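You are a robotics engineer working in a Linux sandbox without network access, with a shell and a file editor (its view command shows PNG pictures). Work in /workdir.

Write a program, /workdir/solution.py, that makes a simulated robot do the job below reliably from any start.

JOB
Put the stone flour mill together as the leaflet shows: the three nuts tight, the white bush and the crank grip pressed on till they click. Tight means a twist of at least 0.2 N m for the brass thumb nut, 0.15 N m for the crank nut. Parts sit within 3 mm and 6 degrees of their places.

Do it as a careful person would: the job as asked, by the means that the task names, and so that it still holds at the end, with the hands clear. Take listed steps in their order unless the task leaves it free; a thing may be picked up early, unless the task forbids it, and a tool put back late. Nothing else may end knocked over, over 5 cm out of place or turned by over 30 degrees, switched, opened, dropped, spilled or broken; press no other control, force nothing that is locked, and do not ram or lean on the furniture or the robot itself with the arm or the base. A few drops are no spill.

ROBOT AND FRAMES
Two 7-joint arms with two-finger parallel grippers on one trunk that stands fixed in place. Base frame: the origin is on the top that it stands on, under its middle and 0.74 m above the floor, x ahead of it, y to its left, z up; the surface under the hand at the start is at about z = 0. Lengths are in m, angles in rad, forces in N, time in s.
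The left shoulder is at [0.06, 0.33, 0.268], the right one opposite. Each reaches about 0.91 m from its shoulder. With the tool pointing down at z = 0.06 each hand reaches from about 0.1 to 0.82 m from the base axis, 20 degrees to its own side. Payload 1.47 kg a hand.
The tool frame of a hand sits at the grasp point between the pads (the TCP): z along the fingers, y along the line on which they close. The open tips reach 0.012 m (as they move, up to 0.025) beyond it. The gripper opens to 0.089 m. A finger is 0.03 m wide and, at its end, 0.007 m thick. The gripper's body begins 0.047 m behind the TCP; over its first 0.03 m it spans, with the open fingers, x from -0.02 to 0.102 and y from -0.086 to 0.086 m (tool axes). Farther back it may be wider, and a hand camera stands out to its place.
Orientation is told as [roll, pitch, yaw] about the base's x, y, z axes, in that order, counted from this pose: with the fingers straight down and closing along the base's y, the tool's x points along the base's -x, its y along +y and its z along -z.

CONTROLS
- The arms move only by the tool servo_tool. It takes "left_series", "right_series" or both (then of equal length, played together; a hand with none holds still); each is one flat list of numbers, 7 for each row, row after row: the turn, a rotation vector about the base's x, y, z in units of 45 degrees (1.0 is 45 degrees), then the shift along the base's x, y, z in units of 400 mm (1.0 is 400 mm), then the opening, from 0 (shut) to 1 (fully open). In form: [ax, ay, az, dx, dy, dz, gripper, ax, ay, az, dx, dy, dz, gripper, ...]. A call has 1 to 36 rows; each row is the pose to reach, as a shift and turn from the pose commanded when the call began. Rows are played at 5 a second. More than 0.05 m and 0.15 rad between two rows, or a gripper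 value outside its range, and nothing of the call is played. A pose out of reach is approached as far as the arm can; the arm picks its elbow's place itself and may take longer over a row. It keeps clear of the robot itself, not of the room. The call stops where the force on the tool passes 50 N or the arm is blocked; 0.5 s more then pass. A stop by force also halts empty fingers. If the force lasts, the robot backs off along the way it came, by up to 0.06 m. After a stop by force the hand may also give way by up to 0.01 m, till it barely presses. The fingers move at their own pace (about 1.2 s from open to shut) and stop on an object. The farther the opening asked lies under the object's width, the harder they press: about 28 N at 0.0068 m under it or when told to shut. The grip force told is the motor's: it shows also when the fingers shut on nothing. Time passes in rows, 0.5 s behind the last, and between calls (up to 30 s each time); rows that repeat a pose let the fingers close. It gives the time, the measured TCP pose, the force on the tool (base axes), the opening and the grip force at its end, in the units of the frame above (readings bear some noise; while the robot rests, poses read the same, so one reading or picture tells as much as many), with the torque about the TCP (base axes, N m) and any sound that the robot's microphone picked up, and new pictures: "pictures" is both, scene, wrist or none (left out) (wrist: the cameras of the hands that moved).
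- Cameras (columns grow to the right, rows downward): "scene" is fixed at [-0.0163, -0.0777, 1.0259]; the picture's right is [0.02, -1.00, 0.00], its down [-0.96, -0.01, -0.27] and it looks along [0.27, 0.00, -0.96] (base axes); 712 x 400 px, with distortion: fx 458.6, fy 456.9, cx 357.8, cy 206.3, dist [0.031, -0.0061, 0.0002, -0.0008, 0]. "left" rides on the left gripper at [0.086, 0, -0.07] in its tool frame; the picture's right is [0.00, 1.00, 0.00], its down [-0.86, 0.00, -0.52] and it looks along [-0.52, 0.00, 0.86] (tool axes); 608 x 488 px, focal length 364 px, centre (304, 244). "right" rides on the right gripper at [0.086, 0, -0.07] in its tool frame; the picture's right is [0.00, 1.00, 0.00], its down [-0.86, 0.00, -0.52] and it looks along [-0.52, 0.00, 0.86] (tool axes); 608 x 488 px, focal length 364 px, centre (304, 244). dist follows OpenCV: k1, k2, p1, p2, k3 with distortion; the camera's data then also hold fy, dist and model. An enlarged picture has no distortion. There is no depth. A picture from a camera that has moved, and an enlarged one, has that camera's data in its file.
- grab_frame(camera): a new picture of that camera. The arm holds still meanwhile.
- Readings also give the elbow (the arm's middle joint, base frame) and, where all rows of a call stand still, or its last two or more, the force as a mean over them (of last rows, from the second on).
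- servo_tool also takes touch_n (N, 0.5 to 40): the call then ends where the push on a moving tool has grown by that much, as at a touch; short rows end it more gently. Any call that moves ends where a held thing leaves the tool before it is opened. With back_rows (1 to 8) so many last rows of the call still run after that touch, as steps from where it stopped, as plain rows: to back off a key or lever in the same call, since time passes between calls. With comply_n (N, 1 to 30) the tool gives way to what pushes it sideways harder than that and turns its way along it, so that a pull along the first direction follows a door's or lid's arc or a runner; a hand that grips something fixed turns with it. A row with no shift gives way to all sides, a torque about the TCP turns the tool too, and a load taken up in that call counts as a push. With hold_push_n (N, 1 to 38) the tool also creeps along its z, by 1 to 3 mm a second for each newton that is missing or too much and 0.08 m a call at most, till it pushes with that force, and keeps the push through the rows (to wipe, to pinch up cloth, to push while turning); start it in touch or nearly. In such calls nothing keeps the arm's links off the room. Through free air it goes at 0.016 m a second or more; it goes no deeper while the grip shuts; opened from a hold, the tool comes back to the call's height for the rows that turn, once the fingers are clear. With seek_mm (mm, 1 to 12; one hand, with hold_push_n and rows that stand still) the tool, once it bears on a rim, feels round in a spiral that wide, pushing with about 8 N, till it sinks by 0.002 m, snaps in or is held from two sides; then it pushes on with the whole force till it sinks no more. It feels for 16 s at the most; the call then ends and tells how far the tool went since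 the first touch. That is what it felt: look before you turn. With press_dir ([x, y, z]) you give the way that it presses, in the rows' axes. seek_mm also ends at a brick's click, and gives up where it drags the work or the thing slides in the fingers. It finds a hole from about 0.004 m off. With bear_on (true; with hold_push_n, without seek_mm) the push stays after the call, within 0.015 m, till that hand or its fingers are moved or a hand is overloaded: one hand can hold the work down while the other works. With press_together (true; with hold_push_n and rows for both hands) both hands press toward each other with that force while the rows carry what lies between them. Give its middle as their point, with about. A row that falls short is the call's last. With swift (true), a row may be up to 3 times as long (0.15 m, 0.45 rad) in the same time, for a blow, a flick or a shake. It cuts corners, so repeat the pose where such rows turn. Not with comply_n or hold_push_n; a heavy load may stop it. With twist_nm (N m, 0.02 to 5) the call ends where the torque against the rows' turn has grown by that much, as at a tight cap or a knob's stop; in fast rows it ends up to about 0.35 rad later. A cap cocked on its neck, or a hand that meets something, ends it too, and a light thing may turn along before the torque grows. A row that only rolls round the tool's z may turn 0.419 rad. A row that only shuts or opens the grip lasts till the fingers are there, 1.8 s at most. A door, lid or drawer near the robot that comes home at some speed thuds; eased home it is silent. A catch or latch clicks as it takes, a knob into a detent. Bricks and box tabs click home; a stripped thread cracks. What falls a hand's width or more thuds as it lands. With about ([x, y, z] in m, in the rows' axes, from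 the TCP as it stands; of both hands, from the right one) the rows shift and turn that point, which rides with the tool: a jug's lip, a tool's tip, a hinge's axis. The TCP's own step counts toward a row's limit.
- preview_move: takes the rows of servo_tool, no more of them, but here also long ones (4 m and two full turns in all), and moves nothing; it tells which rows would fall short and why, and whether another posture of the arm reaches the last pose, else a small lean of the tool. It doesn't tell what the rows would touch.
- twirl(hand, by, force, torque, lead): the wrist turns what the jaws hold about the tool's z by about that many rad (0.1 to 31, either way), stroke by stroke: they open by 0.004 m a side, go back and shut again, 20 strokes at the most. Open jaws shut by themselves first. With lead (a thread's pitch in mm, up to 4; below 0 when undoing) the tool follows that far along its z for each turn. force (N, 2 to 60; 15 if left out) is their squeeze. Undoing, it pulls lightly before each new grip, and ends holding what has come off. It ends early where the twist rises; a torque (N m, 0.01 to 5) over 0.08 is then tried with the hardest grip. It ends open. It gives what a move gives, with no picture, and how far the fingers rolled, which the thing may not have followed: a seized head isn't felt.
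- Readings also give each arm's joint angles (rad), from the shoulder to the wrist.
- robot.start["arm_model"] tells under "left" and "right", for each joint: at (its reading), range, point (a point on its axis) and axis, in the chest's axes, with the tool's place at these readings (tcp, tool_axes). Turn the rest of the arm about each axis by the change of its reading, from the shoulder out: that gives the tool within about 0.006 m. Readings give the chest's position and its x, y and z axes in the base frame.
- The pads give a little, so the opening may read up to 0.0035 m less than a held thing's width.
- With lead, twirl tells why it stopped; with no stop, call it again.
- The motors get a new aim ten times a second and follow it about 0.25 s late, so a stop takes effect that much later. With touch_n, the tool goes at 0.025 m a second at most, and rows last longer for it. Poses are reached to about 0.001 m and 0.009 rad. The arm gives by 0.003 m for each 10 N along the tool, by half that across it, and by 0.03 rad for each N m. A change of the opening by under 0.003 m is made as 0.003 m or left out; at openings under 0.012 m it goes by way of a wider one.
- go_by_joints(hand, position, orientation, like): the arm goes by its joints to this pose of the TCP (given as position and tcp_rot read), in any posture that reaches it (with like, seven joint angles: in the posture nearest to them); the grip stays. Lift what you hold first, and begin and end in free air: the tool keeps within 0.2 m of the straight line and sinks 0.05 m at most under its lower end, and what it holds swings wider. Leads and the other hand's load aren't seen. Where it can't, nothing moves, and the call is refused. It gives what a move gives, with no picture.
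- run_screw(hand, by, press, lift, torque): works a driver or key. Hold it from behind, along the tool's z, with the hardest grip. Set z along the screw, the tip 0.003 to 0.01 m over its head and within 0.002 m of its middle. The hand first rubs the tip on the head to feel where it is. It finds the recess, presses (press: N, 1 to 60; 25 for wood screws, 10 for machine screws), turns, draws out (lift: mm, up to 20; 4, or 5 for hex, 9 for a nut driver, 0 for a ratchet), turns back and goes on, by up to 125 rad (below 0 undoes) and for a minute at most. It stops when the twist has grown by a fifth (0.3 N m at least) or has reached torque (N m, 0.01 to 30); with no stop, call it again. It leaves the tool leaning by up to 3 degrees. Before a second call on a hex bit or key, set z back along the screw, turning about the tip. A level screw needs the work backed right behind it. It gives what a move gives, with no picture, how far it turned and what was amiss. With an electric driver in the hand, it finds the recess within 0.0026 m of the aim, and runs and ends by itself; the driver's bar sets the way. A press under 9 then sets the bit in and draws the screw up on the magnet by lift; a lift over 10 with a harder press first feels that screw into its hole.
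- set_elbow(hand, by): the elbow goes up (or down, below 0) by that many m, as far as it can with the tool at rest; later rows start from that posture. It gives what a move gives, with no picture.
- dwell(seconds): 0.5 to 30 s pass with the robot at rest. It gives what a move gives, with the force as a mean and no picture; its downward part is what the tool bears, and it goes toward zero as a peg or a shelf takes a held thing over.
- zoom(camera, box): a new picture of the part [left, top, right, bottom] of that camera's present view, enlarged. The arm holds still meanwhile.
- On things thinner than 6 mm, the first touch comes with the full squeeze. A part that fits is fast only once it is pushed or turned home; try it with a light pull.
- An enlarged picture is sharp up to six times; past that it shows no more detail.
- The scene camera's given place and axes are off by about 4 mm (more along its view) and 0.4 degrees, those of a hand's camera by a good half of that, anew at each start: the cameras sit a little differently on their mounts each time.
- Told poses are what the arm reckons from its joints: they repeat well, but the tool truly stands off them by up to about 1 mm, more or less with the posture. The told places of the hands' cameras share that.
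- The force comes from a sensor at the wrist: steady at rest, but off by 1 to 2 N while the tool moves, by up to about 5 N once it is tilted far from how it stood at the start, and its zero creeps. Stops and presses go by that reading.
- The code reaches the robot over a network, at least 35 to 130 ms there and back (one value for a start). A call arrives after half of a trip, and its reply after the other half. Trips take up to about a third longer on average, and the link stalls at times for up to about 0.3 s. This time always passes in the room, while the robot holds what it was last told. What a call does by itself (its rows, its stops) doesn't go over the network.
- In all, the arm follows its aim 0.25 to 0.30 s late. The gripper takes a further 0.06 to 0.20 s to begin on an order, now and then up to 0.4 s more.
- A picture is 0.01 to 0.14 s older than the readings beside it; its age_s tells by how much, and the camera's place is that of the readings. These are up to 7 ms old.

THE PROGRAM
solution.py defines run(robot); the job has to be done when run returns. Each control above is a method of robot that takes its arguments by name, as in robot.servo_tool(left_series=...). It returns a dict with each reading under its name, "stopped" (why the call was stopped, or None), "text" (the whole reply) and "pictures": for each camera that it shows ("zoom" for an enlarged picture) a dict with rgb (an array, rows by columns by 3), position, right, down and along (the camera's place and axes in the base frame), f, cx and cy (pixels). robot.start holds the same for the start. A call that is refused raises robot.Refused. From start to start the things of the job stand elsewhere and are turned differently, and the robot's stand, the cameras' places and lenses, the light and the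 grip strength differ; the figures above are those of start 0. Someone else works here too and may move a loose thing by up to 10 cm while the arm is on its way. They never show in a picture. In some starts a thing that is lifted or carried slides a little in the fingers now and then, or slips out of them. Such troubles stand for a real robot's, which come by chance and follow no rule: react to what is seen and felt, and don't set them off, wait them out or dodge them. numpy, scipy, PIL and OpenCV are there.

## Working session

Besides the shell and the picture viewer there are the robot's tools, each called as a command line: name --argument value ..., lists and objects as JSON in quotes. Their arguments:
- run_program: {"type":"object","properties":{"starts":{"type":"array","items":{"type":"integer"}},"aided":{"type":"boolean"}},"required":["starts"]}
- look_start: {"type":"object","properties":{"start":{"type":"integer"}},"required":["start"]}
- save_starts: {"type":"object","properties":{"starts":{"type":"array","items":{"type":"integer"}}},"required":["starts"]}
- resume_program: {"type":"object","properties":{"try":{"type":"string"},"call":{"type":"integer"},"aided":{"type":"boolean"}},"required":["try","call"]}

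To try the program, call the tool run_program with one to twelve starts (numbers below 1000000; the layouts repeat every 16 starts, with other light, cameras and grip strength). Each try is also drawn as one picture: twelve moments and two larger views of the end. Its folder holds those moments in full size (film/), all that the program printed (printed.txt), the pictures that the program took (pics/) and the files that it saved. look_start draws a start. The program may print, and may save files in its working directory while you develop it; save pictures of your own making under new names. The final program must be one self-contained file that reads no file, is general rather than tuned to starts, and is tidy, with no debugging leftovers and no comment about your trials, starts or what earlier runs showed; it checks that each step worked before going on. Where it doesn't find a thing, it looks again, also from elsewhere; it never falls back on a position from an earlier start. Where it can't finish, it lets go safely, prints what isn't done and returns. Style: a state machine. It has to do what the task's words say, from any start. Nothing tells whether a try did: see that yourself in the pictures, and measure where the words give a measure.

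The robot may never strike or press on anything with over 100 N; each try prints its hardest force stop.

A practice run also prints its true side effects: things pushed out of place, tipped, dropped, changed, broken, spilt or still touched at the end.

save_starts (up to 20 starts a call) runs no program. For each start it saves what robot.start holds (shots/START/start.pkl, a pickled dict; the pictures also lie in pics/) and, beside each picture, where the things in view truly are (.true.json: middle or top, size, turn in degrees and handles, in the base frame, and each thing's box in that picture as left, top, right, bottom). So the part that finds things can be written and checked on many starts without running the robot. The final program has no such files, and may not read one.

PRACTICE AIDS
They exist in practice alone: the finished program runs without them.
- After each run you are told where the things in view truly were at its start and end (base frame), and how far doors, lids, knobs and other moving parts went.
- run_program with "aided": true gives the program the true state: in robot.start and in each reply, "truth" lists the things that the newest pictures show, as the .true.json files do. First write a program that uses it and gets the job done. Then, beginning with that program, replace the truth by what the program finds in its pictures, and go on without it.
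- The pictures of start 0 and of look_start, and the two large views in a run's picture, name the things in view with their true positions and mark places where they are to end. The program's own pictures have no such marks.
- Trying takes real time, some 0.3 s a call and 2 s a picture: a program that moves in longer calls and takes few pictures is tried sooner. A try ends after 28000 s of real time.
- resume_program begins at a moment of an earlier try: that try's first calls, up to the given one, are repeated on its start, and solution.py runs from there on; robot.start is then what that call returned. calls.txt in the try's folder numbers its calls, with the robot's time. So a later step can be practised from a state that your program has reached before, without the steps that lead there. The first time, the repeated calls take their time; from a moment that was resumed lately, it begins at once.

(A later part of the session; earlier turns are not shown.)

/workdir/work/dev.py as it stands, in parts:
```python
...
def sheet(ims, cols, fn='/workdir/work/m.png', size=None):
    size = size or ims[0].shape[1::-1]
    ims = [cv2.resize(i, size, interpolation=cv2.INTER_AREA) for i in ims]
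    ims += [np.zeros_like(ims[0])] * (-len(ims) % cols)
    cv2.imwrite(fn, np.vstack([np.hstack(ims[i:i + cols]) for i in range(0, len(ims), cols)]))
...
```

run_program --starts '[96,97,98,99,100,101,102,103,44,45,46,47]'

```text
start 96: the program ran to its end; ended at 1329 s after 688 calls; force stops 0; side effects: none; picture: runs/038_start96/film.png
truly, at the start (base frame, m): mill base middle [0.313, 0.021, 0.06], turned 7.0 degrees; flour drawer middle [0.187, -0.286, 0.017], turned -141.0 degrees; cork pad middle [0.133, 0.039, 0.004], turned 16.0 degrees; bed stone middle [0.173, 0.271, 0.008], turned -176.0 degrees; stone spring middle [0.182, 0.167, 0.008], turned 134.0 degrees; runner stone middle [0.103, 0.164, 0.01], turned -118.0 degrees; stone casing middle [0.588, 0.067, 0.026], turned -161.0 degrees; mill pillar middle [0.32, -0.136, 0.027], turned 153.0 degrees; mill pillar middle [0.317, -0.077, 0.027], turned 51.0 degrees; mill bridge middle [0.481, 0.043, 0.004], turned 79.0 degrees; grain hopper middle [0.375, -0.322, 0.028], turned -171.0 degrees; hopper lid middle [0.319, -0.222, 0.007], turned 124.0 degrees; drive shaft middle [0.377, 0.125, 0.062], turned -120.0 degrees; mill crank middle [0.413, -0.182, 0.013], turned -87.0 degrees; crank washer middle [0.453, 0.235, 0.003], turned -80.0 degrees; brass thumb nut middle [0.206, -0.181, 0.009], turned -85.0 degrees
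truly, at the end (base frame, m): mill base middle [0.313, 0.021, 0.06], turned 7.0 degrees; flour drawer middle [0.316, 0.001, 0.026], turned 7.0 degrees; stone casing middle [0.312, 0.021, 0.073], turned -154.0 degrees; mill pillar middle [0.259, 0.015, 0.073], turned -170.0 degrees; mill pillar middle [0.367, 0.027, 0.073], turned -18.0 degrees; mill bridge middle [0.313, 0.021, 0.104], turned 7.0 degrees; grain hopper middle [0.313, 0.021, 0.13], turned -118.0 degrees; hopper lid middle [0.313, 0.021, 0.159], turned -173.0 degrees; mill crank middle [0.349, 0.026, 0.188], turned 8.0 degrees; crank washer middle [0.313, 0.021, 0.186], turned -117.0 degrees; brass thumb nut middle [0.259, 0.015, 0.116], turned 14.0 degrees; brass thumb nut middle [0.366, 0.027, 0.116], turned -74.0 degrees; shaft bush middle [0.313, 0.021, 0.166], turned -77.0 degrees; crank nut middle [0.314, 0.021, 0.197], turned 116.0 degrees; crank grip middle [0.385, 0.031, 0.202], turned 48.0 degrees; warmer pane middle [0.254, -0.72, 0.054], turned -90.0 degrees

start 97: the program ran to its end; ended at 1613 s after 932 calls; force stops 0; side effects: none; picture: runs/038_start97/film.png
truly, at the start (base frame, m): mill base middle [0.359, 0.025, 0.06], turned -86.0 degrees; flour drawer middle [0.121, -0.011, 0.017], turned 88.0 degrees; cork pad middle [0.183, 0.135, 0.004], turned 169.0 degrees; stone spring middle [0.426, 0.338, 0.008], turned -161.0 degrees; runner stone middle [0.579, 0.121, 0.01], turned 179.0 degrees; stone casing middle [0.308, 0.233, 0.026], turned -158.0 degrees; mill pillar middle [0.279, -0.079, 0.027], turned 80.0 degrees; mill pillar middle [0.494, -0.041, 0.027], turned -86.0 degrees; mill bridge middle [0.264, 0.35, 0.004], turned -2.0 degrees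; grain hopper middle [0.479, 0.156, 0.028], turned 150.0 degrees; hopper lid middle [0.425, -0.242, 0.007], turned -95.0 degrees; drive shaft middle [0.453, 0.065, 0.062], turned -77.0 degrees; mill crank middle [0.303, -0.166, 0.013], turned 43.0 degrees; crank washer middle [0.442, 0.423, 0.003], turned -1.0 degrees; brass thumb nut middle [0.262, 0.044, 0.009], turned 31.0 degrees; shaft bush middle [0.237, -0.042, 0.008], turned 0.0 degrees
truly, at the end (base frame, m): mill base middle [0.359, 0.025, 0.06], turned -86.0 degrees; flour drawer middle [0.339, 0.024, 0.026], turned -86.0 degrees; stone casing middle [0.359, 0.024, 0.073], turned 176.0 degrees; mill pillar middle [0.363, -0.03, 0.073], turned 115.0 degrees; mill pillar middle [0.355, 0.078, 0.073], turned 8.0 degrees; mill bridge middle [0.359, 0.025, 0.104], turned 95.0 degrees; grain hopper middle [0.359, 0.025, 0.13], turned 124.0 degrees; hopper lid middle [0.359, 0.024, 0.159], turned -42.0 degrees; mill crank middle [0.362, -0.011, 0.188], turned -86.0 degrees; crank washer middle [0.359, 0.024, 0.186], turned -161.0 degrees; brass thumb nut middle [0.355, 0.078, 0.116], turned 2.0 degrees; brass thumb nut middle [0.363, -0.029, 0.116], turned 81.0 degrees; shaft bush middle [0.359, 0.024, 0.166], turned -51.0 degrees; crank nut middle [0.359, 0.024, 0.197], turned 121.0 degrees; crank grip middle [0.365, -0.048, 0.202], turned -35.0 degrees; warmer pane middle [0.255, -0.67, 0.054], turned -90.0 degrees

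start 98: the program ran to its end; ended at 1317 s after 719 calls; force stops 0; side effects: none; picture: runs/038_start98/film.png
truly, at the start (base frame, m): mill base middle [0.324, 0.064, 0.06], turned -20.0 degrees; flour drawer middle [0.327, -0.062, 0.017], turned -87.0 degrees; cork pad middle [0.333, 0.209, 0.004], turned -18.0 degrees; bed stone middle [0.446, 0.229, 0.008], turned -96.0 degrees; stone spring middle [0.155, 0.134, 0.008], turned -23.0 degrees; runner stone middle [0.45, -0.051, 0.01], turned -81.0 degrees; stone casing middle [0.198, 0.26, 0.026], turned 26.0 degrees; mill pillar middle [0.134, -0.251, 0.027], turned -5.0 degrees; mill pillar middle [0.144, -0.204, 0.027], turned -9.0 degrees; mill bridge middle [0.48, 0.355, 0.004], turned -73.0 degrees; grain hopper middle [0.12, 0.001, 0.028], turned 83.0 degrees; hopper lid middle [0.374, -0.192, 0.007], turned -28.0 degrees; drive shaft middle [0.471, 0.11, 0.062], turned -66.0 degrees; mill crank middle [0.411, -0.287, 0.013], turned 156.0 degrees; crank washer middle [0.203, 0.432, 0.003], turned 87.0 degrees; brass thumb nut middle [0.508, -0.298, 0.009], turned 2.0 degrees
truly, at the end (base frame, m): mill base middle [0.324, 0.064, 0.06], turned -20.0 degrees; flour drawer middle [0.317, 0.045, 0.026], turned -20.0 degrees; stone casing middle [0.324, 0.064, 0.073], turned 21.0 degrees; mill pillar middle [0.274, 0.083, 0.073], turned -41.0 degrees; mill pillar middle [0.374, 0.045, 0.073], turned 3.0 degrees; mill bridge middle [0.324, 0.064, 0.104], turned -20.0 degrees; grain hopper middle [0.324, 0.063, 0.13], turned 93.0 degrees; hopper lid middle [0.325, 0.063, 0.159], turned -19.0 degrees; mill crank middle [0.358, 0.05, 0.188], turned -22.0 degrees; crank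 washer middle [0.325, 0.063, 0.186], turned 158.0 degrees; brass thumb nut middle [0.273, 0.083, 0.116], turned 2.0 degrees; brass thumb nut middle [0.375, 0.045, 0.116], turned 166.0 degrees; shaft bush middle [0.325, 0.063, 0.166], turned 142.0 degrees; crank nut middle [0.325, 0.063, 0.197], turned -60.0 degrees; crank grip middle [0.392, 0.036, 0.202], turned 175.0 degrees; warmer pane middle [0.255, -0.67, 0.054], turned -90.0 degrees

start 99: the program ran to its end; ended at 1139 s after 636 calls; force stops 0; side effects: none; picture: runs/038_start99/film.png
truly, at the start (base frame, m): mill base middle [0.353, -0.084, 0.06], turned 114.0 degrees; flour drawer middle [0.298, -0.255, 0.017], turned 88.0 degrees; bed stone middle [0.163, 0.0, 0.008], turned 26.0 degrees; stone spring middle [0.426, 0.22, 0.008], turned 138.0 degrees; runner stone middle [0.493, 0.283, 0.01], turned -140.0 degrees; stone casing middle [0.416, 0.081, 0.026], turned -83.0 degrees; mill pillar middle [0.429, -0.282, 0.027], turned 139.0 degrees; mill pillar middle [0.387, -0.283, 0.027], turned 53.0 degrees; mill bridge middle [0.546, 0.113, 0.004], turned 44.0 degrees; grain hopper middle [0.115, -0.082, 0.028], turned -1.0 degrees; hopper lid middle [0.188, -0.405, 0.007], turned 26.0 degrees; drive shaft middle [0.477, -0.044, 0.062], turned -64.0 degrees; mill crank middle [0.429, -0.221, 0.013], turned 151.0 degrees; crank washer middle [0.204, 0.141, 0.003], turned -126.0 degrees; brass thumb nut middle [0.214, -0.157, 0.009], turned 72.0 degrees; brass thumb nut middle [0.193, -0.084, 0.009], turned -1.0 degrees
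truly, at the end (base frame, m): mill base middle [0.3, -0.033, 0.06], turned 120.0 degrees; flour drawer middle [0.317, -0.022, 0.026], turned 121.0 degrees; stone casing middle [0.301, -0.033, 0.073], turned -68.0 degrees; mill pillar middle [0.327, -0.079, 0.073], turned -161.0 degrees; mill pillar middle [0.273, 0.014, 0.073], turned 158.0 degrees; mill bridge middle [0.3, -0.032, 0.104], turned 120.0 degrees; grain hopper middle [0.3, -0.033, 0.13], turned 14.0 degrees; hopper lid middle [0.3, -0.032, 0.159], turned 101.0 degrees; drive shaft middle [0.3, -0.032, 0.141], turned -65.0 degrees; mill crank middle [0.284, 0.001, 0.184], turned 115.0 degrees; crank washer middle [0.3, -0.031, 0.187], turned -154.0 degrees; brass thumb nut middle [0.327, -0.079, 0.116], turned 63.0 degrees; brass thumb nut middle [0.273, 0.014, 0.116], turned -55.0 degrees; shaft bush middle [0.3, -0.032, 0.166], turned -8.0 degrees; crank nut middle [0.263, 0.087, 0.009], turned 36.0 degrees; crank grip middle [0.357, 0.264, 0.012], turned 74.0 degrees
not done: the washer is not fitted

start 100: the program ran to its end; ended at 1309 s after 684 calls; force stops 0; side effects: none; picture: runs/038_start100/film.png
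truly, at the start (base frame, m): mill base middle [0.351, 0.034, 0.06], turned -91.0 degrees; flour drawer middle [0.21, -0.175, 0.017], turned -88.0 degrees; cork pad middle [0.244, -0.087, 0.004], turned 160.0 degrees; bed stone middle [0.204, 0.232, 0.008], turned 166.0 degrees; stone spring middle [0.367, 0.357, 0.008], turned 139.0 degrees; runner stone middle [0.301, 0.318, 0.01], turned -53.0 degrees; stone casing middle [0.303, 0.214, 0.026], turned -118.0 degrees; mill pillar middle [0.209, -0.34, 0.027], turned 119.0 degrees; mill pillar middle [0.3, -0.258, 0.027], turned -79.0 degrees; mill bridge middle [0.413, 0.24, 0.004], turned -67.0 degrees; grain hopper middle [0.133, -0.025, 0.028], turned 25.0 degrees; hopper lid middle [0.385, -0.365, 0.007], turned -179.0 degrees; drive shaft middle [0.489, 0.081, 0.062], turned -56.0 degrees; mill crank middle [0.4, -0.173, 0.013], turned 34.0 degrees; crank washer middle [0.272, 0.06, 0.003], turned 35.0 degrees; brass thumb nut middle [0.166, -0.254, 0.009], turned 156.0 degrees
truly, at the end (base frame, m): mill base middle [0.351, 0.034, 0.06], turned -91.0 degrees; flour drawer middle [0.331, 0.034, 0.026], turned -91.0 degrees; stone casing middle [0.351, 0.034, 0.073], turned -134.0 degrees; mill pillar middle [0.352, 0.089, 0.073], turned -167.0 degrees; mill pillar middle [0.35, -0.02, 0.073], turned -65.0 degrees; mill bridge middle [0.351, 0.034, 0.104], turned -92.0 degrees; grain hopper middle [0.351, 0.034, 0.13], turned 10.0 degrees; hopper lid middle [0.352, 0.034, 0.159], turned -119.0 degrees; drive shaft middle [0.351, 0.034, 0.141], turned -97.0 degrees; mill crank middle [0.352, -0.002, 0.188], turned -90.0 degrees; crank washer middle [0.352, 0.034, 0.186], turned -40.0 degrees; brass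 thumb nut middle [0.352, 0.088, 0.116], turned 144.0 degrees; brass thumb nut middle [0.35, -0.02, 0.116], turned -178.0 degrees; shaft bush middle [0.352, 0.034, 0.166], turned 58.0 degrees; crank nut middle [0.351, 0.033, 0.197], turned -90.0 degrees; crank grip middle [0.352, -0.039, 0.202], turned 19.0 degrees

start 101: the program ran to its end; ended at 1311 s after 682 calls; force stops 0; side effects: none; picture: runs/038_start101/film.png
truly, at the start (base frame, m): mill base middle [0.221, 0.074, 0.06], turned -171.0 degrees; flour drawer middle [0.287, -0.107, 0.017], turned 2.0 degrees; cork pad middle [0.424, -0.14, 0.004], turned 174.0 degrees; bed stone middle [0.354, 0.379, 0.008], turned 152.0 degrees; stone spring middle [0.071, 0.22, 0.008], turned 124.0 degrees; runner stone middle [0.195, 0.328, 0.01], turned -25.0 degrees; stone casing middle [0.52, 0.075, 0.026], turned -96.0 degrees; mill pillar middle [0.359, -0.095, 0.027], turned 112.0 degrees; mill pillar middle [0.107, 0.006, 0.027], turned -91.0 degrees; mill bridge middle [0.425, 0.103, 0.004], turned 100.0 degrees; grain hopper middle [0.3, -0.335, 0.028], turned 52.0 degrees; hopper lid middle [0.124, -0.219, 0.007], turned -172.0 degrees; drive shaft middle [0.416, -0.008, 0.062], turned -87.0 degrees; mill crank middle [0.341, -0.217, 0.013], turned -9.0 degrees; crank washer middle [0.325, 0.278, 0.003], turned 33.0 degrees; brass thumb nut middle [0.192, -0.224, 0.009], turned 18.0 degrees
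truly, at the end (base frame, m): mill base middle [0.247, 0.074, 0.06], turned -172.0 degrees; flour drawer middle [0.245, 0.094, 0.026], turned -173.0 degrees; stone casing middle [0.247, 0.074, 0.073], turned -73.0 degrees; mill pillar middle [0.301, 0.081, 0.073], turned 120.0 degrees; mill pillar middle [0.194, 0.066, 0.073], turned -83.0 degrees; mill bridge middle [0.247, 0.074, 0.104], turned 8.0 degrees; grain hopper middle [0.247, 0.074, 0.13], turned 120.0 degrees; hopper lid middle [0.247, 0.074, 0.159], turned -148.0 degrees; drive shaft middle [0.247, 0.074, 0.141], turned 61.0 degrees; mill crank middle [0.211, 0.069, 0.188], turned -172.0 degrees; crank washer middle [0.246, 0.074, 0.186], turned 115.0 degrees; brass thumb nut middle [0.194, 0.067, 0.116], turned 30.0 degrees; brass thumb nut middle [0.301, 0.081, 0.116], turned 44.0 degrees; shaft bush middle [0.247, 0.074, 0.166], turned 163.0 degrees; crank nut middle [0.246, 0.074, 0.197], turned 68.0 degrees; crank grip middle [0.174, 0.064, 0.202], turned -53.0 degrees

start 102: the program ran to its end; ended at 1175 s after 628 calls; force stops 0; side effects: none; picture: runs/038_start102/film.png
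truly, at the start (base frame, m): mill base middle [0.58, -0.131, 0.06], turned 9.0 degrees; flour drawer middle [0.273, -0.432, 0.017], turned -20.0 degrees; cork pad middle [0.386, 0.087, 0.004], turned 108.0 degrees; bed stone middle [0.297, 0.131, 0.008], turned 11.0 degrees; stone spring middle [0.538, 0.025, 0.008], turned -172.0 degrees; runner stone middle [0.161, -0.041, 0.01], turned -32.0 degrees; stone casing middle [0.299, -0.161, 0.026], turned -31.0 degrees; mill pillar middle [0.234, -0.653, 0.027], turned 158.0 degrees; mill pillar middle [0.236, -0.567, 0.027], turned 80.0 degrees; mill bridge middle [0.203, -0.225, 0.004], turned 82.0 degrees; grain hopper middle [0.419, -0.565, 0.028], turned -5.0 degrees; hopper lid middle [0.073, -0.534, 0.007], turned 65.0 degrees; drive shaft middle [0.473, -0.232, 0.062], turned -78.0 degrees; mill crank middle [0.477, -0.429, 0.013], turned -98.0 degrees; crank washer middle [0.511, 0.129, 0.003], turned 140.0 degrees; brass thumb nut middle [0.156, -0.43, 0.009], turned 168.0 degrees
truly, at the end (base frame, m): mill base middle [0.569, -0.108, 0.06], turned 9.0 degrees; flour drawer middle [0.572, -0.128, 0.026], turned 9.0 degrees; stone casing middle [0.569, -0.107, 0.073], turned -36.0 degrees; mill pillar middle [0.516, -0.117, 0.073], turned -148.0 degrees; mill pillar middle [0.623, -0.099, 0.073], turned 149.0 degrees; mill bridge middle [0.57, -0.107, 0.104], turned 9.0 degrees; grain hopper middle [0.569, -0.107, 0.13], turned 50.0 degrees; hopper lid middle [0.569, -0.108, 0.159], turned 179.0 degrees; drive shaft middle [0.57, -0.108, 0.141], turned 62.0 degrees; mill crank middle [0.604, -0.102, 0.189], turned 9.0 degrees; crank washer middle [0.57, -0.108, 0.186], turned 156.0 degrees; brass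 thumb nut middle [0.516, -0.116, 0.116], turned 165.0 degrees; brass thumb nut middle [0.622, -0.099, 0.116], turned 32.0 degrees; shaft bush middle [0.569, -0.108, 0.166], turned -77.0 degrees; crank nut middle [0.57, -0.108, 0.197], turned -87.0 degrees; crank grip middle [0.641, -0.096, 0.203], turned -55.0 degrees

start 103: the program ran to its end; ended at 1593 s after 869 calls; force stops 0; side effects: none; picture: runs/038_start103/film.png
truly, at the start (base frame, m): mill base middle [0.351, -0.073, 0.06], turned -97.0 degrees; flour drawer middle [0.08, -0.141, 0.017], turned -177.0 degrees; cork pad middle [0.121, -0.006, 0.004], turned 172.0 degrees; stone spring middle [0.338, 0.211, 0.008], turned 166.0 degrees; runner stone middle [0.345, 0.139, 0.01], turned -106.0 degrees; stone casing middle [0.227, -0.048, 0.026], turned -55.0 degrees; mill pillar middle [0.476, -0.137, 0.027], turned -95.0 degrees; mill pillar middle [0.388, -0.272, 0.027], turned -179.0 degrees; mill bridge middle [0.421, 0.273, 0.004], turned -88.0 degrees; grain hopper middle [0.445, -0.398, 0.028], turned 116.0 degrees; hopper lid middle [0.293, -0.433, 0.007], turned -123.0 degrees; drive shaft middle [0.449, -0.066, 0.062], turned -82.0 degrees; mill crank middle [0.497, 0.026, 0.013], turned 102.0 degrees; crank washer middle [0.558, 0.068, 0.003], turned -152.0 degrees; brass thumb nut middle [0.348, -0.271, 0.009], turned 173.0 degrees; brass thumb nut middle [0.201, -0.312, 0.009], turned 119.0 degrees
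truly, at the end (base frame, m): mill base middle [0.351, -0.072, 0.06], turned -97.0 degrees; flour drawer middle [0.331, -0.069, 0.026], turned -97.0 degrees; stone casing middle [0.351, -0.073, 0.073], turned -48.0 degrees; mill pillar middle [0.344, -0.126, 0.073], turned -180.0 degrees; mill pillar middle [0.358, -0.019, 0.073], turned -142.0 degrees; mill bridge middle [0.351, -0.073, 0.104], turned -98.0 degrees; grain hopper middle [0.351, -0.072, 0.13], turned 168.0 degrees; hopper lid middle [0.35, -0.073, 0.159], turned -56.0 degrees; drive shaft middle [0.35, -0.073, 0.141], turned 75.0 degrees; mill crank middle [0.346, -0.108, 0.188], turned -97.0 degrees; crank washer middle [0.35, -0.073, 0.186], turned 21.0 degrees; brass thumb nut middle [0.344, -0.126, 0.116], turned 157.0 degrees; brass thumb nut middle [0.357, -0.019, 0.116], turned 85.0 degrees; shaft bush middle [0.35, -0.073, 0.166], turned 147.0 degrees; crank nut middle [0.35, -0.073, 0.197], turned -52.0 degrees; crank grip middle [0.341, -0.145, 0.202], turned 139.0 degrees

start 44: the program ran to its end; ended at 1153 s after 646 calls; force stops 0; side effects: none; picture: runs/038_start44/film.png
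truly, at the start (base frame, m): mill base middle [0.324, -0.069, 0.06], turned -97.0 degrees; flour drawer middle [0.291, -0.469, 0.017], turned 58.0 degrees; cork pad middle [0.179, 0.013, 0.004], turned 72.0 degrees; bed stone middle [0.359, 0.292, 0.008], turned -123.0 degrees; stone spring middle [0.508, 0.127, 0.008], turned 38.0 degrees; runner stone middle [0.67, 0.087, 0.01], turned -133.0 degrees; stone casing middle [0.498, 0.304, 0.026], turned -87.0 degrees; mill pillar middle [0.159, -0.144, 0.027], turned -12.0 degrees; mill pillar middle [0.245, -0.195, 0.027], turned -156.0 degrees; mill bridge middle [0.551, 0.034, 0.004], turned 97.0 degrees; grain hopper middle [0.456, -0.123, 0.028], turned 179.0 degrees; hopper lid middle [0.433, -0.417, 0.007], turned 157.0 degrees; drive shaft middle [0.469, -0.012, 0.062], turned -83.0 degrees; mill crank middle [0.414, -0.254, 0.013], turned -78.0 degrees; crank washer middle [0.307, 0.107, 0.003], turned -93.0 degrees; brass thumb nut middle [0.14, -0.095, 0.009], turned 145.0 degrees
truly, at the end (base frame, m): mill base middle [0.324, -0.069, 0.06], turned -97.0 degrees; flour drawer middle [0.304, -0.068, 0.026], turned -97.0 degrees; stone casing middle [0.324, -0.07, 0.073], turned -155.0 degrees; mill pillar middle [0.331, -0.016, 0.073], turned 58.0 degrees; mill bridge middle [0.324, -0.069, 0.104], turned -97.0 degrees; grain hopper middle [0.324, -0.07, 0.13], turned 172.0 degrees; hopper lid middle [0.324, -0.071, 0.159], turned -150.0 degrees; mill crank middle [0.32, -0.106, 0.188], turned -97.0 degrees; crank washer middle [0.324, -0.071, 0.186], turned -131.0 degrees; brass thumb nut middle [0.318, -0.123, 0.116], turned 69.0 degrees; brass thumb nut middle [0.331, -0.016, 0.116], turned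 -131.0 degrees; shaft bush middle [0.324, -0.071, 0.166], turned 169.0 degrees; crank nut middle [0.324, -0.071, 0.197], turned -61.0 degrees; crank grip middle [0.315, -0.143, 0.202], turned 94.0 degrees; corner post middle [0.237, -0.66, 0.073], turned -90.0 degrees; warmer pane middle [0.255, -0.77, 0.054], turned -90.0 degrees

start 45: the program ran to its end; ended at 1293 s after 704 calls; force stops 0; side effects: none; picture: runs/038_start45/film.png
truly, at the start (base frame, m): mill base middle [0.297, 0.095, 0.06], turned -88.0 degrees; flour drawer middle [0.097, -0.114, 0.017], turned -5.0 degrees; cork pad middle [0.143, 0.247, 0.004], turned -101.0 degrees; bed stone middle [0.27, 0.33, 0.008], turned -149.0 degrees; runner stone middle [0.263, 0.433, 0.01], turned -168.0 degrees; stone casing middle [0.36, 0.241, 0.026], turned -47.0 degrees; mill pillar middle [0.131, -0.012, 0.027], turned -167.0 degrees; mill pillar middle [0.33, -0.136, 0.027], turned -87.0 degrees; mill bridge middle [0.524, 0.182, 0.004], turned -109.0 degrees; grain hopper middle [0.325, -0.05, 0.028], turned 31.0 degrees; hopper lid middle [0.192, 0.081, 0.007], turned -37.0 degrees; drive shaft middle [0.422, 0.153, 0.062], turned -81.0 degrees; mill crank middle [0.359, -0.23, 0.013], turned 104.0 degrees; crank washer middle [0.477, 0.291, 0.003], turned -90.0 degrees; brass thumb nut middle [0.413, -0.064, 0.009], turned 98.0 degrees; brass thumb nut middle [0.116, 0.044, 0.009], turned 18.0 degrees
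truly, at the end (base frame, m): mill base middle [0.297, 0.095, 0.06], turned -88.0 degrees; flour drawer middle [0.277, 0.094, 0.026], turned -88.0 degrees; stone casing middle [0.298, 0.095, 0.073], turned -60.0 degrees; mill pillar middle [0.3, 0.041, 0.073], turned 120.0 degrees; mill pillar middle [0.295, 0.15, 0.073], turned -67.0 degrees; mill bridge middle [0.297, 0.095, 0.104], turned 92.0 degrees; grain hopper middle [0.298, 0.095, 0.13], turned 33.0 degrees; hopper lid middle [0.298, 0.095, 0.159], turned -170.0 degrees; drive shaft middle [0.298, 0.095, 0.141], turned 86.0 degrees; mill crank middle [0.3, 0.059, 0.188], turned -87.0 degrees; crank washer middle [0.298, 0.094, 0.186], turned 48.0 degrees; brass thumb nut middle [0.295, 0.149, 0.116], turned 148.0 degrees; brass thumb nut middle [0.299, 0.041, 0.116], turned -50.0 degrees; shaft bush middle [0.298, 0.095, 0.166], turned -45.0 degrees; crank nut middle [0.298, 0.094, 0.197], turned -109.0 degrees; crank grip middle [0.302, 0.022, 0.202], turned 20.0 degrees

start 46: the program ran to its end; ended at 1366 s after 777 calls; force stops 0; side effects: none; picture: runs/038_start46/film.png
truly, at the start (base frame, m): mill base middle [0.35, -0.088, 0.06], turned -96.0 degrees; flour drawer middle [0.406, -0.312, 0.017], turned 83.0 degrees; cork pad middle [0.312, 0.153, 0.004], turned -38.0 degrees; bed stone middle [0.067, 0.086, 0.008], turned 146.0 degrees; stone spring middle [0.416, 0.108, 0.008], turned 147.0 degrees; runner stone middle [0.348, 0.262, 0.01], turned -165.0 degrees; stone casing middle [0.46, 0.299, 0.026], turned -32.0 degrees; mill pillar middle [0.369, -0.229, 0.027], turned 133.0 degrees; mill bridge middle [0.575, 0.064, 0.004], turned -159.0 degrees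; grain hopper middle [0.209, -0.106, 0.028], turned 28.0 degrees; hopper lid middle [0.337, -0.462, 0.007], turned 39.0 degrees; drive shaft middle [0.457, -0.01, 0.062], turned -106.0 degrees; mill crank middle [0.156, -0.398, 0.013], turned -105.0 degrees; crank washer middle [0.377, 0.088, 0.003], turned 59.0 degrees; brass thumb nut middle [0.302, -0.374, 0.009], turned 86.0 degrees; shaft bush middle [0.447, -0.117, 0.008], turned -33.0 degrees
truly, at the end (base frame, m): mill base middle [0.349, -0.088, 0.06], turned -96.0 degrees; flour drawer middle [0.329, -0.087, 0.026], turned -96.0 degrees; runner stone middle [0.35, -0.088, 0.085], turned 78.0 degrees; stone casing middle [0.349, -0.088, 0.073], turned -83.0 degrees; mill pillar middle [0.355, -0.034, 0.073], turned 102.0 degrees; mill pillar middle [0.344, -0.142, 0.073], turned 112.0 degrees; mill bridge middle [0.35, -0.089, 0.104], turned 84.0 degrees; grain hopper middle [0.35, -0.089, 0.13], turned 98.0 degrees; hopper lid middle [0.35, -0.089, 0.159], turned 107.0 degrees; drive shaft middle [0.35, -0.089, 0.141], turned -163.0 degrees; mill crank middle [0.346, -0.125, 0.188], turned -96.0 degrees; crank washer middle [0.35, -0.089, 0.186], turned -22.0 degrees; brass thumb nut middle [0.355, -0.035, 0.116], turned 57.0 degrees; brass thumb nut middle [0.344, -0.142, 0.116], turned 101.0 degrees; shaft bush middle [0.35, -0.089, 0.166], turned -44.0 degrees; crank nut middle [0.35, -0.09, 0.197], turned -49.0 degrees

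start 47: the program ran to its end; ended at 1685 s after 951 calls; force stops 0; side effects: none; picture: runs/038_start47/film.png
truly, at the start (base frame, m): mill base middle [0.197, -0.001, 0.06], turned 178.0 degrees; flour drawer middle [0.4, -0.277, 0.017], turned -79.0 degrees; cork pad middle [0.415, 0.288, 0.004], turned 142.0 degrees; bed stone middle [0.325, 0.262, 0.008], turned -49.0 degrees; stone spring middle [0.215, 0.281, 0.008], turned 70.0 degrees; runner stone middle [0.33, 0.389, 0.01], turned -117.0 degrees; stone casing middle [0.212, 0.135, 0.026], turned 19.0 degrees; mill pillar middle [0.268, -0.095, 0.027], turned -137.0 degrees; mill pillar middle [0.295, -0.327, 0.027], turned -63.0 degrees; mill bridge middle [0.607, 0.215, 0.004], turned 8.0 degrees; grain hopper middle [0.338, -0.133, 0.028], turned 119.0 degrees; hopper lid middle [0.098, -0.163, 0.007], turned 139.0 degrees; drive shaft middle [0.404, -0.045, 0.062], turned -84.0 degrees; mill crank middle [0.423, 0.093, 0.013], turned 139.0 degrees; crank washer middle [0.294, 0.099, 0.003], turned -86.0 degrees; brass thumb nut middle [0.479, -0.101, 0.009], turned -168.0 degrees
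truly, at the end (base frame, m): mill base middle [0.197, -0.001, 0.06], turned 178.0 degrees; flour drawer middle [0.198, 0.02, 0.026], turned 178.0 degrees; stone casing middle [0.197, -0.001, 0.073], turned 32.0 degrees; mill pillar middle [0.143, 0.001, 0.073], turned -141.0 degrees; mill pillar middle [0.251, -0.003, 0.073], turned 59.0 degrees; mill bridge middle [0.197, -0.001, 0.104], turned -3.0 degrees; grain hopper middle [0.197, -0.001, 0.13], turned 102.0 degrees; hopper lid middle [0.197, 0.0, 0.159], turned 123.0 degrees; mill crank middle [0.218, 0.029, 0.188], turned 55.0 degrees; crank washer middle [0.197, 0.0, 0.186], turned -76.0 degrees; brass thumb nut middle [0.251, -0.003, 0.116], turned 165.0 degrees; brass thumb nut middle [0.143, 0.001, 0.116], turned -68.0 degrees; shaft bush middle [0.197, 0.0, 0.166], turned 101.0 degrees; crank nut middle [0.198, 0.0, 0.197], turned 93.0 degrees; crank grip middle [0.298, 0.022, 0.012], turned -23.0 degrees; warmer pane middle [0.255, -0.67, 0.054], turned -90.0 degrees
not done: the crank grip is not fitted
```

```bash
cd /workdir/work; python3 sm.py 038 | cut -c1-200 | grep -v "!! call"
```

```text
== 038_start100
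  c47 t93 f007 cork pad: it stuck 3 mm from its seat
  c632 t1234 f202 crank grip: it stuck 6 mm from its seat
  end LEAVE t 1302 real 2748
== 038_start101
  end LEAVE t 1305 real 2718
== 038_start102
  end LEAVE t 1170 real 2597
== 038_start103
  c61 t112 f012 cork pad: it stuck 27 mm from its seat
  c91 t158 f023 cork pad: it stuck 28 mm from its seat
  c121 t204 f034 cork pad: it stuck 30 mm from its seat
  c150 t250 f045 cork pad: it stuck 24 mm from its seat
  c255 t435 f083 spring: it stuck 5 mm from its seat
  c323 t548 f108 runner stone: the runner stone is not where it was
  end LEAVE t 1588 real 3159
== 038_start44
  c449 t828 f143 crank: it stuck 7 mm from its seat
  c457 t836 f147 crank: it stuck 22 mm from its seat
  end LEAVE t 1146 real 2662
== 038_start45
  c62 t128 f006 cork pad: the cork pad is not where it was
  end LEAVE t 1287 real 2646
== 038_start46
  c138 t251 f037 bed stone: could not bring it over the mill and measure both: the right hand did not get there
  c141 t254 f037 bed stone: the bed stone is not where it was
  c445 t824 f125 lid: could not bring it over the mill and measure both: the right hand did not get there
  c447 t827 f125 lid: the lid is not where it was
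  c709 t1273 f200 crank grip: it stuck 12 mm from its seat
  c721 t1284 f206 crank grip: it stuck 13 mm from its seat
  end LEAVE t 1360 real 2711
== 038_start47
  c69 t137 f013 drawer: the drawer is not where it was
  c244 t440 f071 pillar: could not bring it over the mill and measure both: the right hand did not get there
  c247 t443 f071 pillar: the pillar is not where it was
  c288 t506 f075 pillar: could not pick it up: something is in the fingers' way
  c372 t647 f110 bridge: could not lower it to its seat: it is no longer held
  c375 t655 f110 bridge: the bridge is not where it was
  c756 t1383 f222 crank grip: could not pick it up: it did not come along
  c762 t1392 f222 crank grip: the crank grip is not where it was
  c810 t1471 f228 crank grip: could not put it on a free spot of the table: the right hand did not get there
  c813 t1474 f228 crank grip: the crank grip is not where it was
  c848 t1530 f228 crank grip: found no way to bring it
  c947 t1680 f228 not done: the crank grip is not fitted
  end LEAVE t 1680 real 3086
== 038_start96
  c537 t1022 f173 crank nut: it stuck 4 mm from its seat
  end LEAVE t 1323 real 2898
== 038_start97
  c294 t496 f096 brass nut: could not bring it over the mill and measure both: the right hand did not get there
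  c296 t499 f096 brass nut: the brass nut is not where it was
  c344 t584 f103 brass nut: could not put it on a free spot of the table: the right hand did not get there
  c346 t587 f103 brass nut: the brass nut is not where it was
  c588 t1054 f164 lid: could not bring it over the mill and measure both: the right hand did not get there
  c591 t1058 f164 lid: the lid is not where it was
  c643 t1132 f172 lid: the lid is not where it was
  end LEAVE t 1608 real 3052
== 038_start98
  c67 t124 f015 drawer: could not shut the drawer: it can't be made out
  c76 t141 f016 drawer: could not shut the drawer: it is not where it was
  c80 t144 f017 drawer: could not shut the drawer: something is in the fingers' way
  c663 t1233 f206 crank grip: it stuck 13 mm from its seat
  end LEAVE t 1310 real 2734
== 038_start99
  c171 t307 f054 runner stone: could not bring it over the mill and measure both: the left hand did not get there
  c173 t309 f054 runner stone: the runner stone is not where it was
  c544 t1001 f171 washer: could not lower it to its seat: it is no longer held
  c547 t1009 f171 washer: the washer is not where it was
  c588 t1072 f173 washer: could not pick it up: the jaws closed to 19 mm
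  c634 t1135 f180 not done: the washer is not fitted
  end LEAVE t 1135 real 1758
```

```bash
cd /workdir/work; ./lg 038_start99 520 634 150 | head -70; echo ----; ./lg 038_start47 360 376 150
```

```text
INSERT [call 525 t 974 real 1536]
 -- [0.08 0.58 4.2 ] F [ 0.1 -0.2 0.9] stopped in row 22 
 at [ 0.75 -0.4 176. ] seat [ 0. 0. 175.8] F [ 0.1 -0.2 0.9]
 fit 164 crank d [ 2.31 -0.42 -3.98] yaw share 0.69 n 258
crank: in place
 errand washer right from [204.2 141.44 2.4 ] to SEAT ease 1.04 w 21.6 lean 0.00 q7 -1.3 -1.1
 fit 165 washer d [-0.13 0.21 0. ] yaw -0. share 0.84 n 525
GRASP [call 531 t 988 real 1565]
 fit 166 washer d [0.04 0.64 0. ] yaw -0. share 0.94 n 523
 fit 167 washer d [ 0.4 0.06 -0.69] yaw share 0.96 n 523
 width 21.6 F [0.1 0.1 0.1] grip 28.0 off [ 0.29 -0.08 0.53]
ALIGN [call 535 t 993 real 1572]
 fit 168 washer d [ 0.39 -0. -0.48] yaw share 0.94 n 523
 fit 169 base d [ 0.14 0.31 -0. ] yaw -0.3 share 0.94 n 219
 fit 170 shaft d [-0.76 1.03 -0. ] yaw 0. share 0.93 n 169
 fit 171 shaft d [-0.34 1.36 -0. ] yaw 0. share 0.95 n 169
 twice [-0.33 0.73 -0.91] z 82.5
INSERT [call 544 t 1001 real 1586]
 -- [ 0.18 0.93 15.9 ] F [-0.4 0.2 1.8] stopped in row 15 
 -- [ 0.7 -0.2 16. ] F [-0.3 0.3 0.6] stopped in row 6 ( 
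washer: could not lower it to its seat: it is no longer held
RECOVER [call 546 t 1008 real 1603]
SEARCH [call 547 t 1009 real 1612]
washer: the washer is not where it was
SURVEY [call 547 t 1009 real 1612]
 cpu 3.1
 errand washer left from [380. 396. 2.4] to SEAT ease 0.49 w 21.6 lean 0.00 q7 -1.0 -0.1
 fit 172 washer d [-3.55 1. -0. ] yaw 0. share 0.53 n 525
 fit 173 washer d [ 0.07 0.92 -0. ] yaw -0. share 0.50 n 525
GRASP [call 588 t 1072 real 1686]
washer: could not pick it up: the jaws closed to 19 mm
RECOVER [call 590 t 1076 real 1691]
 errand washer left from [376.53 397.93 2.4 ] to SEAT ease 0.32 w 21.6 lean 0.00 q7 -1.0 -0.1
 fit 174 washer d [ 0.51 -0.18 -0. ] yaw -0. share 0.52 n 526
GRASP [call 594 t 1080 real 1697]
washer: could not pick it up: the jaws closed to 19 mm
RECOVER [call 596 t 1084 real 1701]
 errand washer left from [377.03 397.75 2.4 ] to SEAT ease 0.33 w 21.6 lean 0.00 q7 -1.0 -0.1
 fit 175 washer d [ 0.5 -0.42 -0. ] yaw 0. share 0.53 n 526
GRASP [call 600 t 1088 real 1705]
washer: could not pick it up: the jaws closed to 19 mm
RECOVER [call 602 t 1092 real 1708]
 errand washer left from [377.53 397.33 2.4 ] to SEAT ease 0.37 w 21.6 lean 0.00 q7 -1.0 -0.1
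 fit 176 washer d [-0.5 0.08 0. ] yaw -0. share 0.50 n 526
GRASP [call 606 t 1096 real 1713]
washer: could not pick it up: the jaws closed to 19 mm
RECOVER [call 608 t 1100 real 1716]
 errand washer left from [377.03 397.41 2.4 ] to SEAT ease 0.36 w 21.6 lean 0.00 q7 -1.0 -0.1
 fit 177 washer d [-0.03 0.11 0. ] yaw -0. share 0.55 n 526
GRASP [call 612 t 1104 real 1721]
washer: could not pick it up: the jaws closed to 19 mm
RECOVER [call 614 t 1108 real 1725]
 errand washer left from [377. 397.52 2.4 ] to SEAT ease 0.35 w 21.6 lean 0.00 q7 -1.0 -0.1
 fit 178 washer d [-0.04 0.04 0. ] yaw -0. share 0.52 n 526
GRASP [call 618 t 1112 real 1732]
washer: could not pick it up: the jaws closed to 19 mm
RECOVER [call 620 t 1116 real 1736]
 errand washer left from [376.96 397.56 2.4 ] to SEAT ease 0.35 w 21.6 lean 0.00 q7 -1.0 -0.1
 fit 179 washer d [0.42 0.13 0. ] yaw -0. share 0.53 n 526
GRASP [call 624 t 1120 real 1741]
washer: could not pick it up: the jaws closed to 19 mm
RECOVER [call 626 t 1124 real 1745]
 errand washer left from [377.37 397.69 2.4 ] to SEAT ease 0.34 w 21.6 lean 0.00 q7 -1.0 -0.1
 fit 180 washer d [-0.5 -0.4 -0. ] yaw -0. share 0.50 n 525
GRASP [call 630 t 1128 real 1751]
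washer: could not pick it up: the jaws closed to 19 mm
RECOVER [call 632 t 1132 real 1754]
LEAVE [call 634 t 1135 real 1758]
not done: the washer is not fitted
not done: the crank nut is not fitted
----
 errand bridge left from [607.25 215.15 3.75] to SEAT ease 1.15 w 59.0 lean 0.00 q7 0.3 1.1
 fit 105 bridge d [0.57 0.49 0. ] yaw 0.1 share 0.78 n 312
GRASP [call 363 t 635 real 882]
 fit 106 bridge d [-0.08 0.5 0. ] yaw 0.1 share 0.71 n 303
 fit 107 bridge d [ 0.11 0.09 -0.25] yaw -0.2 share 0.70 n 301
 width 58.8 F [-0.4 0.3 0.1] grip 27.4 off [-0.57 -0.08 -0.31]
ALIGN [call 367 t 642 real 890]
 fit 108 bridge d [-0.15 0.03 1.21] yaw 0.1 share 0.57 n 301
 fit 109 bridge d [0.08 0. 2.52] yaw share 0.79 n 302
 fit 110 base d [ 0.03 0.46 -0. ] yaw -0.1 share 0.92 n 338
INSERT [call 372 t 647 real 899]
 !! call 373 servo_tool {'stopped in row 2 (left hand)': 'the held thing left the tool; the commanded pose is now the measured one'}
 -- [ 0.22 0.38 33.18] F [-1. 0. 0.3] stopped in row 2 ( 
 -- [ 0.06 0.07 -0.12] F [-0.7 0.5 0.3] None 
bridge: could not lower it to its seat: it is no longer held
RECOVER [call 374 t 654 real 905]
SEARCH [call 375 t 655 real 907]
bridge: the bridge is not where it was
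SURVEY [call 375 t 655 real 907]
 cpu 2.0
```

```bash
cd /workdir/work; ./lg 038_start103 48 100 150 | head -60; echo ...; ./lg 038_start103 140 185 150 | grep -vE "fit|^[A-Z]"
```

```text
 errand cork pad right from [120.4 87.11 4. ] to SEAT ease 1.11 w 47.2 lean 0.00 q7 -0.1 -0.2
 fit 006 cork pad d [0.45 0.64 0. ] yaw 0. share 0.58 n 461
GRASP [call 52 t 100 real 189]
 fit 007 cork pad d [-0.08 -0.41 0. ] yaw -0. share 0.63 n 458
 fit 008 cork pad d [ 0.87 -0.02 -1.06] yaw share 0.73 n 458
 width 48.0 F [ 0. -0.2 -0.3] grip 27.1 off [-0.56 0.08 0.19]
ALIGN [call 56 t 106 real 195]
 fit 009 cork pad d [ 0.67 -0. -0.73] yaw share 0.77 n 458
 fit 010 base d [-0.65 -0.69 0. ] yaw -0.4 share 0.74 n 621
INSERT [call 61 t 112 real 204]
 -- [ 0.83 1.03 26.8 ] F [ 1.6 1.9 -0.8] stopped in row 24 
 -- [-0.12 -0.21 27.7 ] F [0.3 0.5 0.5] stopped in row 6 ( 
 !! call 64 servo_tool {'stopped in row 3 (right hand)': 'it sank and bears again, or is held from two sides; the commanded pose is now the measured o
 -- [-0.3 -0.4 -0.4] F [0.6 0.7 0.5] stopped in row 3 ( SEEK
 -- [-0.07 -0.04 27.39] F [0.1 0.1 0.4] stopped in row 6 ( 
 fit 011 cork pad d [ 0.44 0.06 -0.48] yaw share 0.21 n 453
 fit 012 cork pad d [-0.81 0.03 -2.97] yaw share 0.77 n 447
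cork pad: it stuck 27 mm from its seat
 at [ 0.84 -0.68 130.89] seat [ 0. 0. 51.] F [ 0.1 -0.4 -0.3]
RECOVER [call 67 t 129 real 232]
SET_DOWN [call 68 t 130 real 233]
 fit 013 cork pad d [-0.07 -0.04 0.02] yaw share 0.79 n 447
 fit 014 cork pad d [ 0.74 -0.35 0. ] yaw 0. share 0.53 n 454
 errand cork pad right from [408.74 71.65 4. ] to SEAT ease 1.16 w 47.2 lean 0.00 q7 0.1 0.1
 fit 015 cork pad d [-0.1 0.53 0. ] yaw -0. share 0.60 n 461
 fit 016 cork pad d [-0.08 0.67 0. ] yaw -0. share 0.54 n 461
 errand cork pad right from [408.56 72.84 4. ] to SEAT ease 1.16 w 47.2 lean 0.00 q7 -0.7 -0.7
 fit 017 cork pad d [ 0.83 -1. 0. ] yaw 0. share 0.52 n 462
GRASP [call 82 t 148 real 259]
 fit 018 cork pad d [-0.01 -0.45 0. ] yaw -0. share 0.48 n 458
 fit 019 cork pad d [ 1.17 -0.18 -1.13] yaw share 0.61 n 458
 width 48.0 F [-0.1 -0.2 0. ] grip 27.8 off [-0.46 0.23 0.09]
ALIGN [call 86 t 154 real 265]
 fit 020 cork pad d [ 1.09 -0.04 -0.83] yaw share 0.79 n 457
 fit 021 base d [-0.21 -0.06 0. ] yaw -0.2 share 0.84 n 585
INSERT [call 91 t 158 real 271]
 -- [ 0.54 1.24 26.8 ] F [-0.1 -0.4 0.8] stopped in row 24 
 -- [ 0.03 -0.05 27.6 ] F [0.4 0.1 0.6] stopped in row 7 ( 
 !! call 94 servo_tool {'stopped in row 3 (right hand)': 'it sank and bears again, or is held from two sides; the commanded pose is now the measured o
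 -- [-0.2 -0.4 -0.3] F [0.6 0.4 0.7] stopped in row 3 ( SEEK
 -- [-0.07 -0.08 27.4 ] F [0.1 0. 0.7] stopped in row 6 ( 
 fit 022 cork pad d [ 0.07 -0.02 -0.26] yaw share 0.24 n 453
 fit 023 cork pad d [ 0.48 0. -3.72] yaw share 0.56 n 442
cork pad: it stuck 28 mm from its seat
 at [ 0.84 0.01 131.44] seat [ 0. 0. 51.] F [ 0.3 0. -0.3]
RECOVER [call 97 t 176 real 295]
SET_DOWN [call 98 t 177 real 296]
 fit 024 cork pad d [-0.4 -0.04 0.13] yaw share 0.78 n 439
 fit 025 cork pad d [0.85 0.05 0. ] yaw 0. share 0.55 n 429
...
 width 47.2 F [ 0.1 0.2 -0.3] grip 27.7 off [-1.17 0.03 0.39]
 -- [-0.02 0. 30.8 ] F [ 0. 0.2 -0.1] stopped in row 22 
 -- [ 0.19 0.11 30.8 ] F [-0.2 -0.1 0.3] stopped in row 7 ( 
 !! call 153 servo_tool {'stopped in row 3 (right hand)': 'it sank and bears again, or is held from two sides; the commanded pose is now the measured 
 -- [-1.5 -0.7 -5.8] F [ 0.6 -0.4 0.4] stopped in row 3 ( SEEK
 -- [-0.01 0.1 24.69] F [ 0.3 -0.2 -0.4] stopped in row 6 ( 
cork pad: it stuck 24 mm from its seat
 at [ 1. -1.2 131.79] seat [ 0. 0. 51.] F [ 0.1 0.2 -0.4]
 errand cork pad right from [408.32 72.38 4. ] to SEAT ease 1.16 w 47.2 lean 0.00 q7 -0.7 -0.7
 width 47.2 F [ 0.1 0.4 -0.3] grip 27.3 off [-0.62 0.29 0.29]
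 -- [ 0.54 -0.02 31.2 ] F [ 0.1 0.2 -0.1] stopped in row 22 
 -- [-0.01 -0.22 31.8 ] F [-0.3 -0.3 0.6] stopped in row 6 ( 
 !! call 179 servo_tool {'stopped in row 3 (right hand)': 'it sank and bears again, or is held from two sides; the commanded pose is now the measured 
 -- [-0.7 -1.3 -7.3] F [0.8 0.2 0. ] stopped in row 3 ( SEEK
 -- [0.28 0.18 3.5 ] F [-2.4 -2.9 8.5] None 
 at [ 0.82 0.32 52.55] seat [ 0. 0. 51.] F [-2.4 -2.9 8.5]
cork pad: in place
 errand casing left from [227.72 -47.13 26.5 ] to [ 248. -216. 0.] ease 1.02 w 59.6 lean 0.00 q7 0.6 0.7
```

```bash
cd /workdir/work; python3 - <<'EOF'
from dev import *
import glob
g=lambda r,n: glob.glob('/workdir/runs/038_start%s/fits/%03d_*'%(r,n))[0]
fs=[g(103,n) for n in (7,10,12,21)]+[g(99,n) for n in (164,170,171,173)]
sheet([cv2.imread(f) for f in fs], 4, size=(456,366))
EOF
grep -n -A6 "INSERT  \[call 544" ../runs/038_start99/log.txt | cut -c1-250; grep -E "^(54[3-7]) " ../runs/038_start99/calls.txt
```

```text
531:INSERT  [call 544 t 1001 real 1586]
532-    -- [ 0.18  0.93 15.9 ] F [-0.4  0.2  1.8] stopped in row 15  
533-    -- [ 0.7 -0.2 16. ] F [-0.3  0.3  0.6] stopped in row 6 ( 
534-washer: could not lower it to its seat: it is no longer held
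535-RECOVER  [call 546 t 1008 real 1603]
536-SEARCH  [call 547 t 1009 real 1612]
537-washer: the washer is not where it was
543 1001.4 s servo_tool
544 1001.5 s zoom
545 1006.4 s servo_tool
546 1008.2 s servo_tool
547 1009.3 s dwell
```

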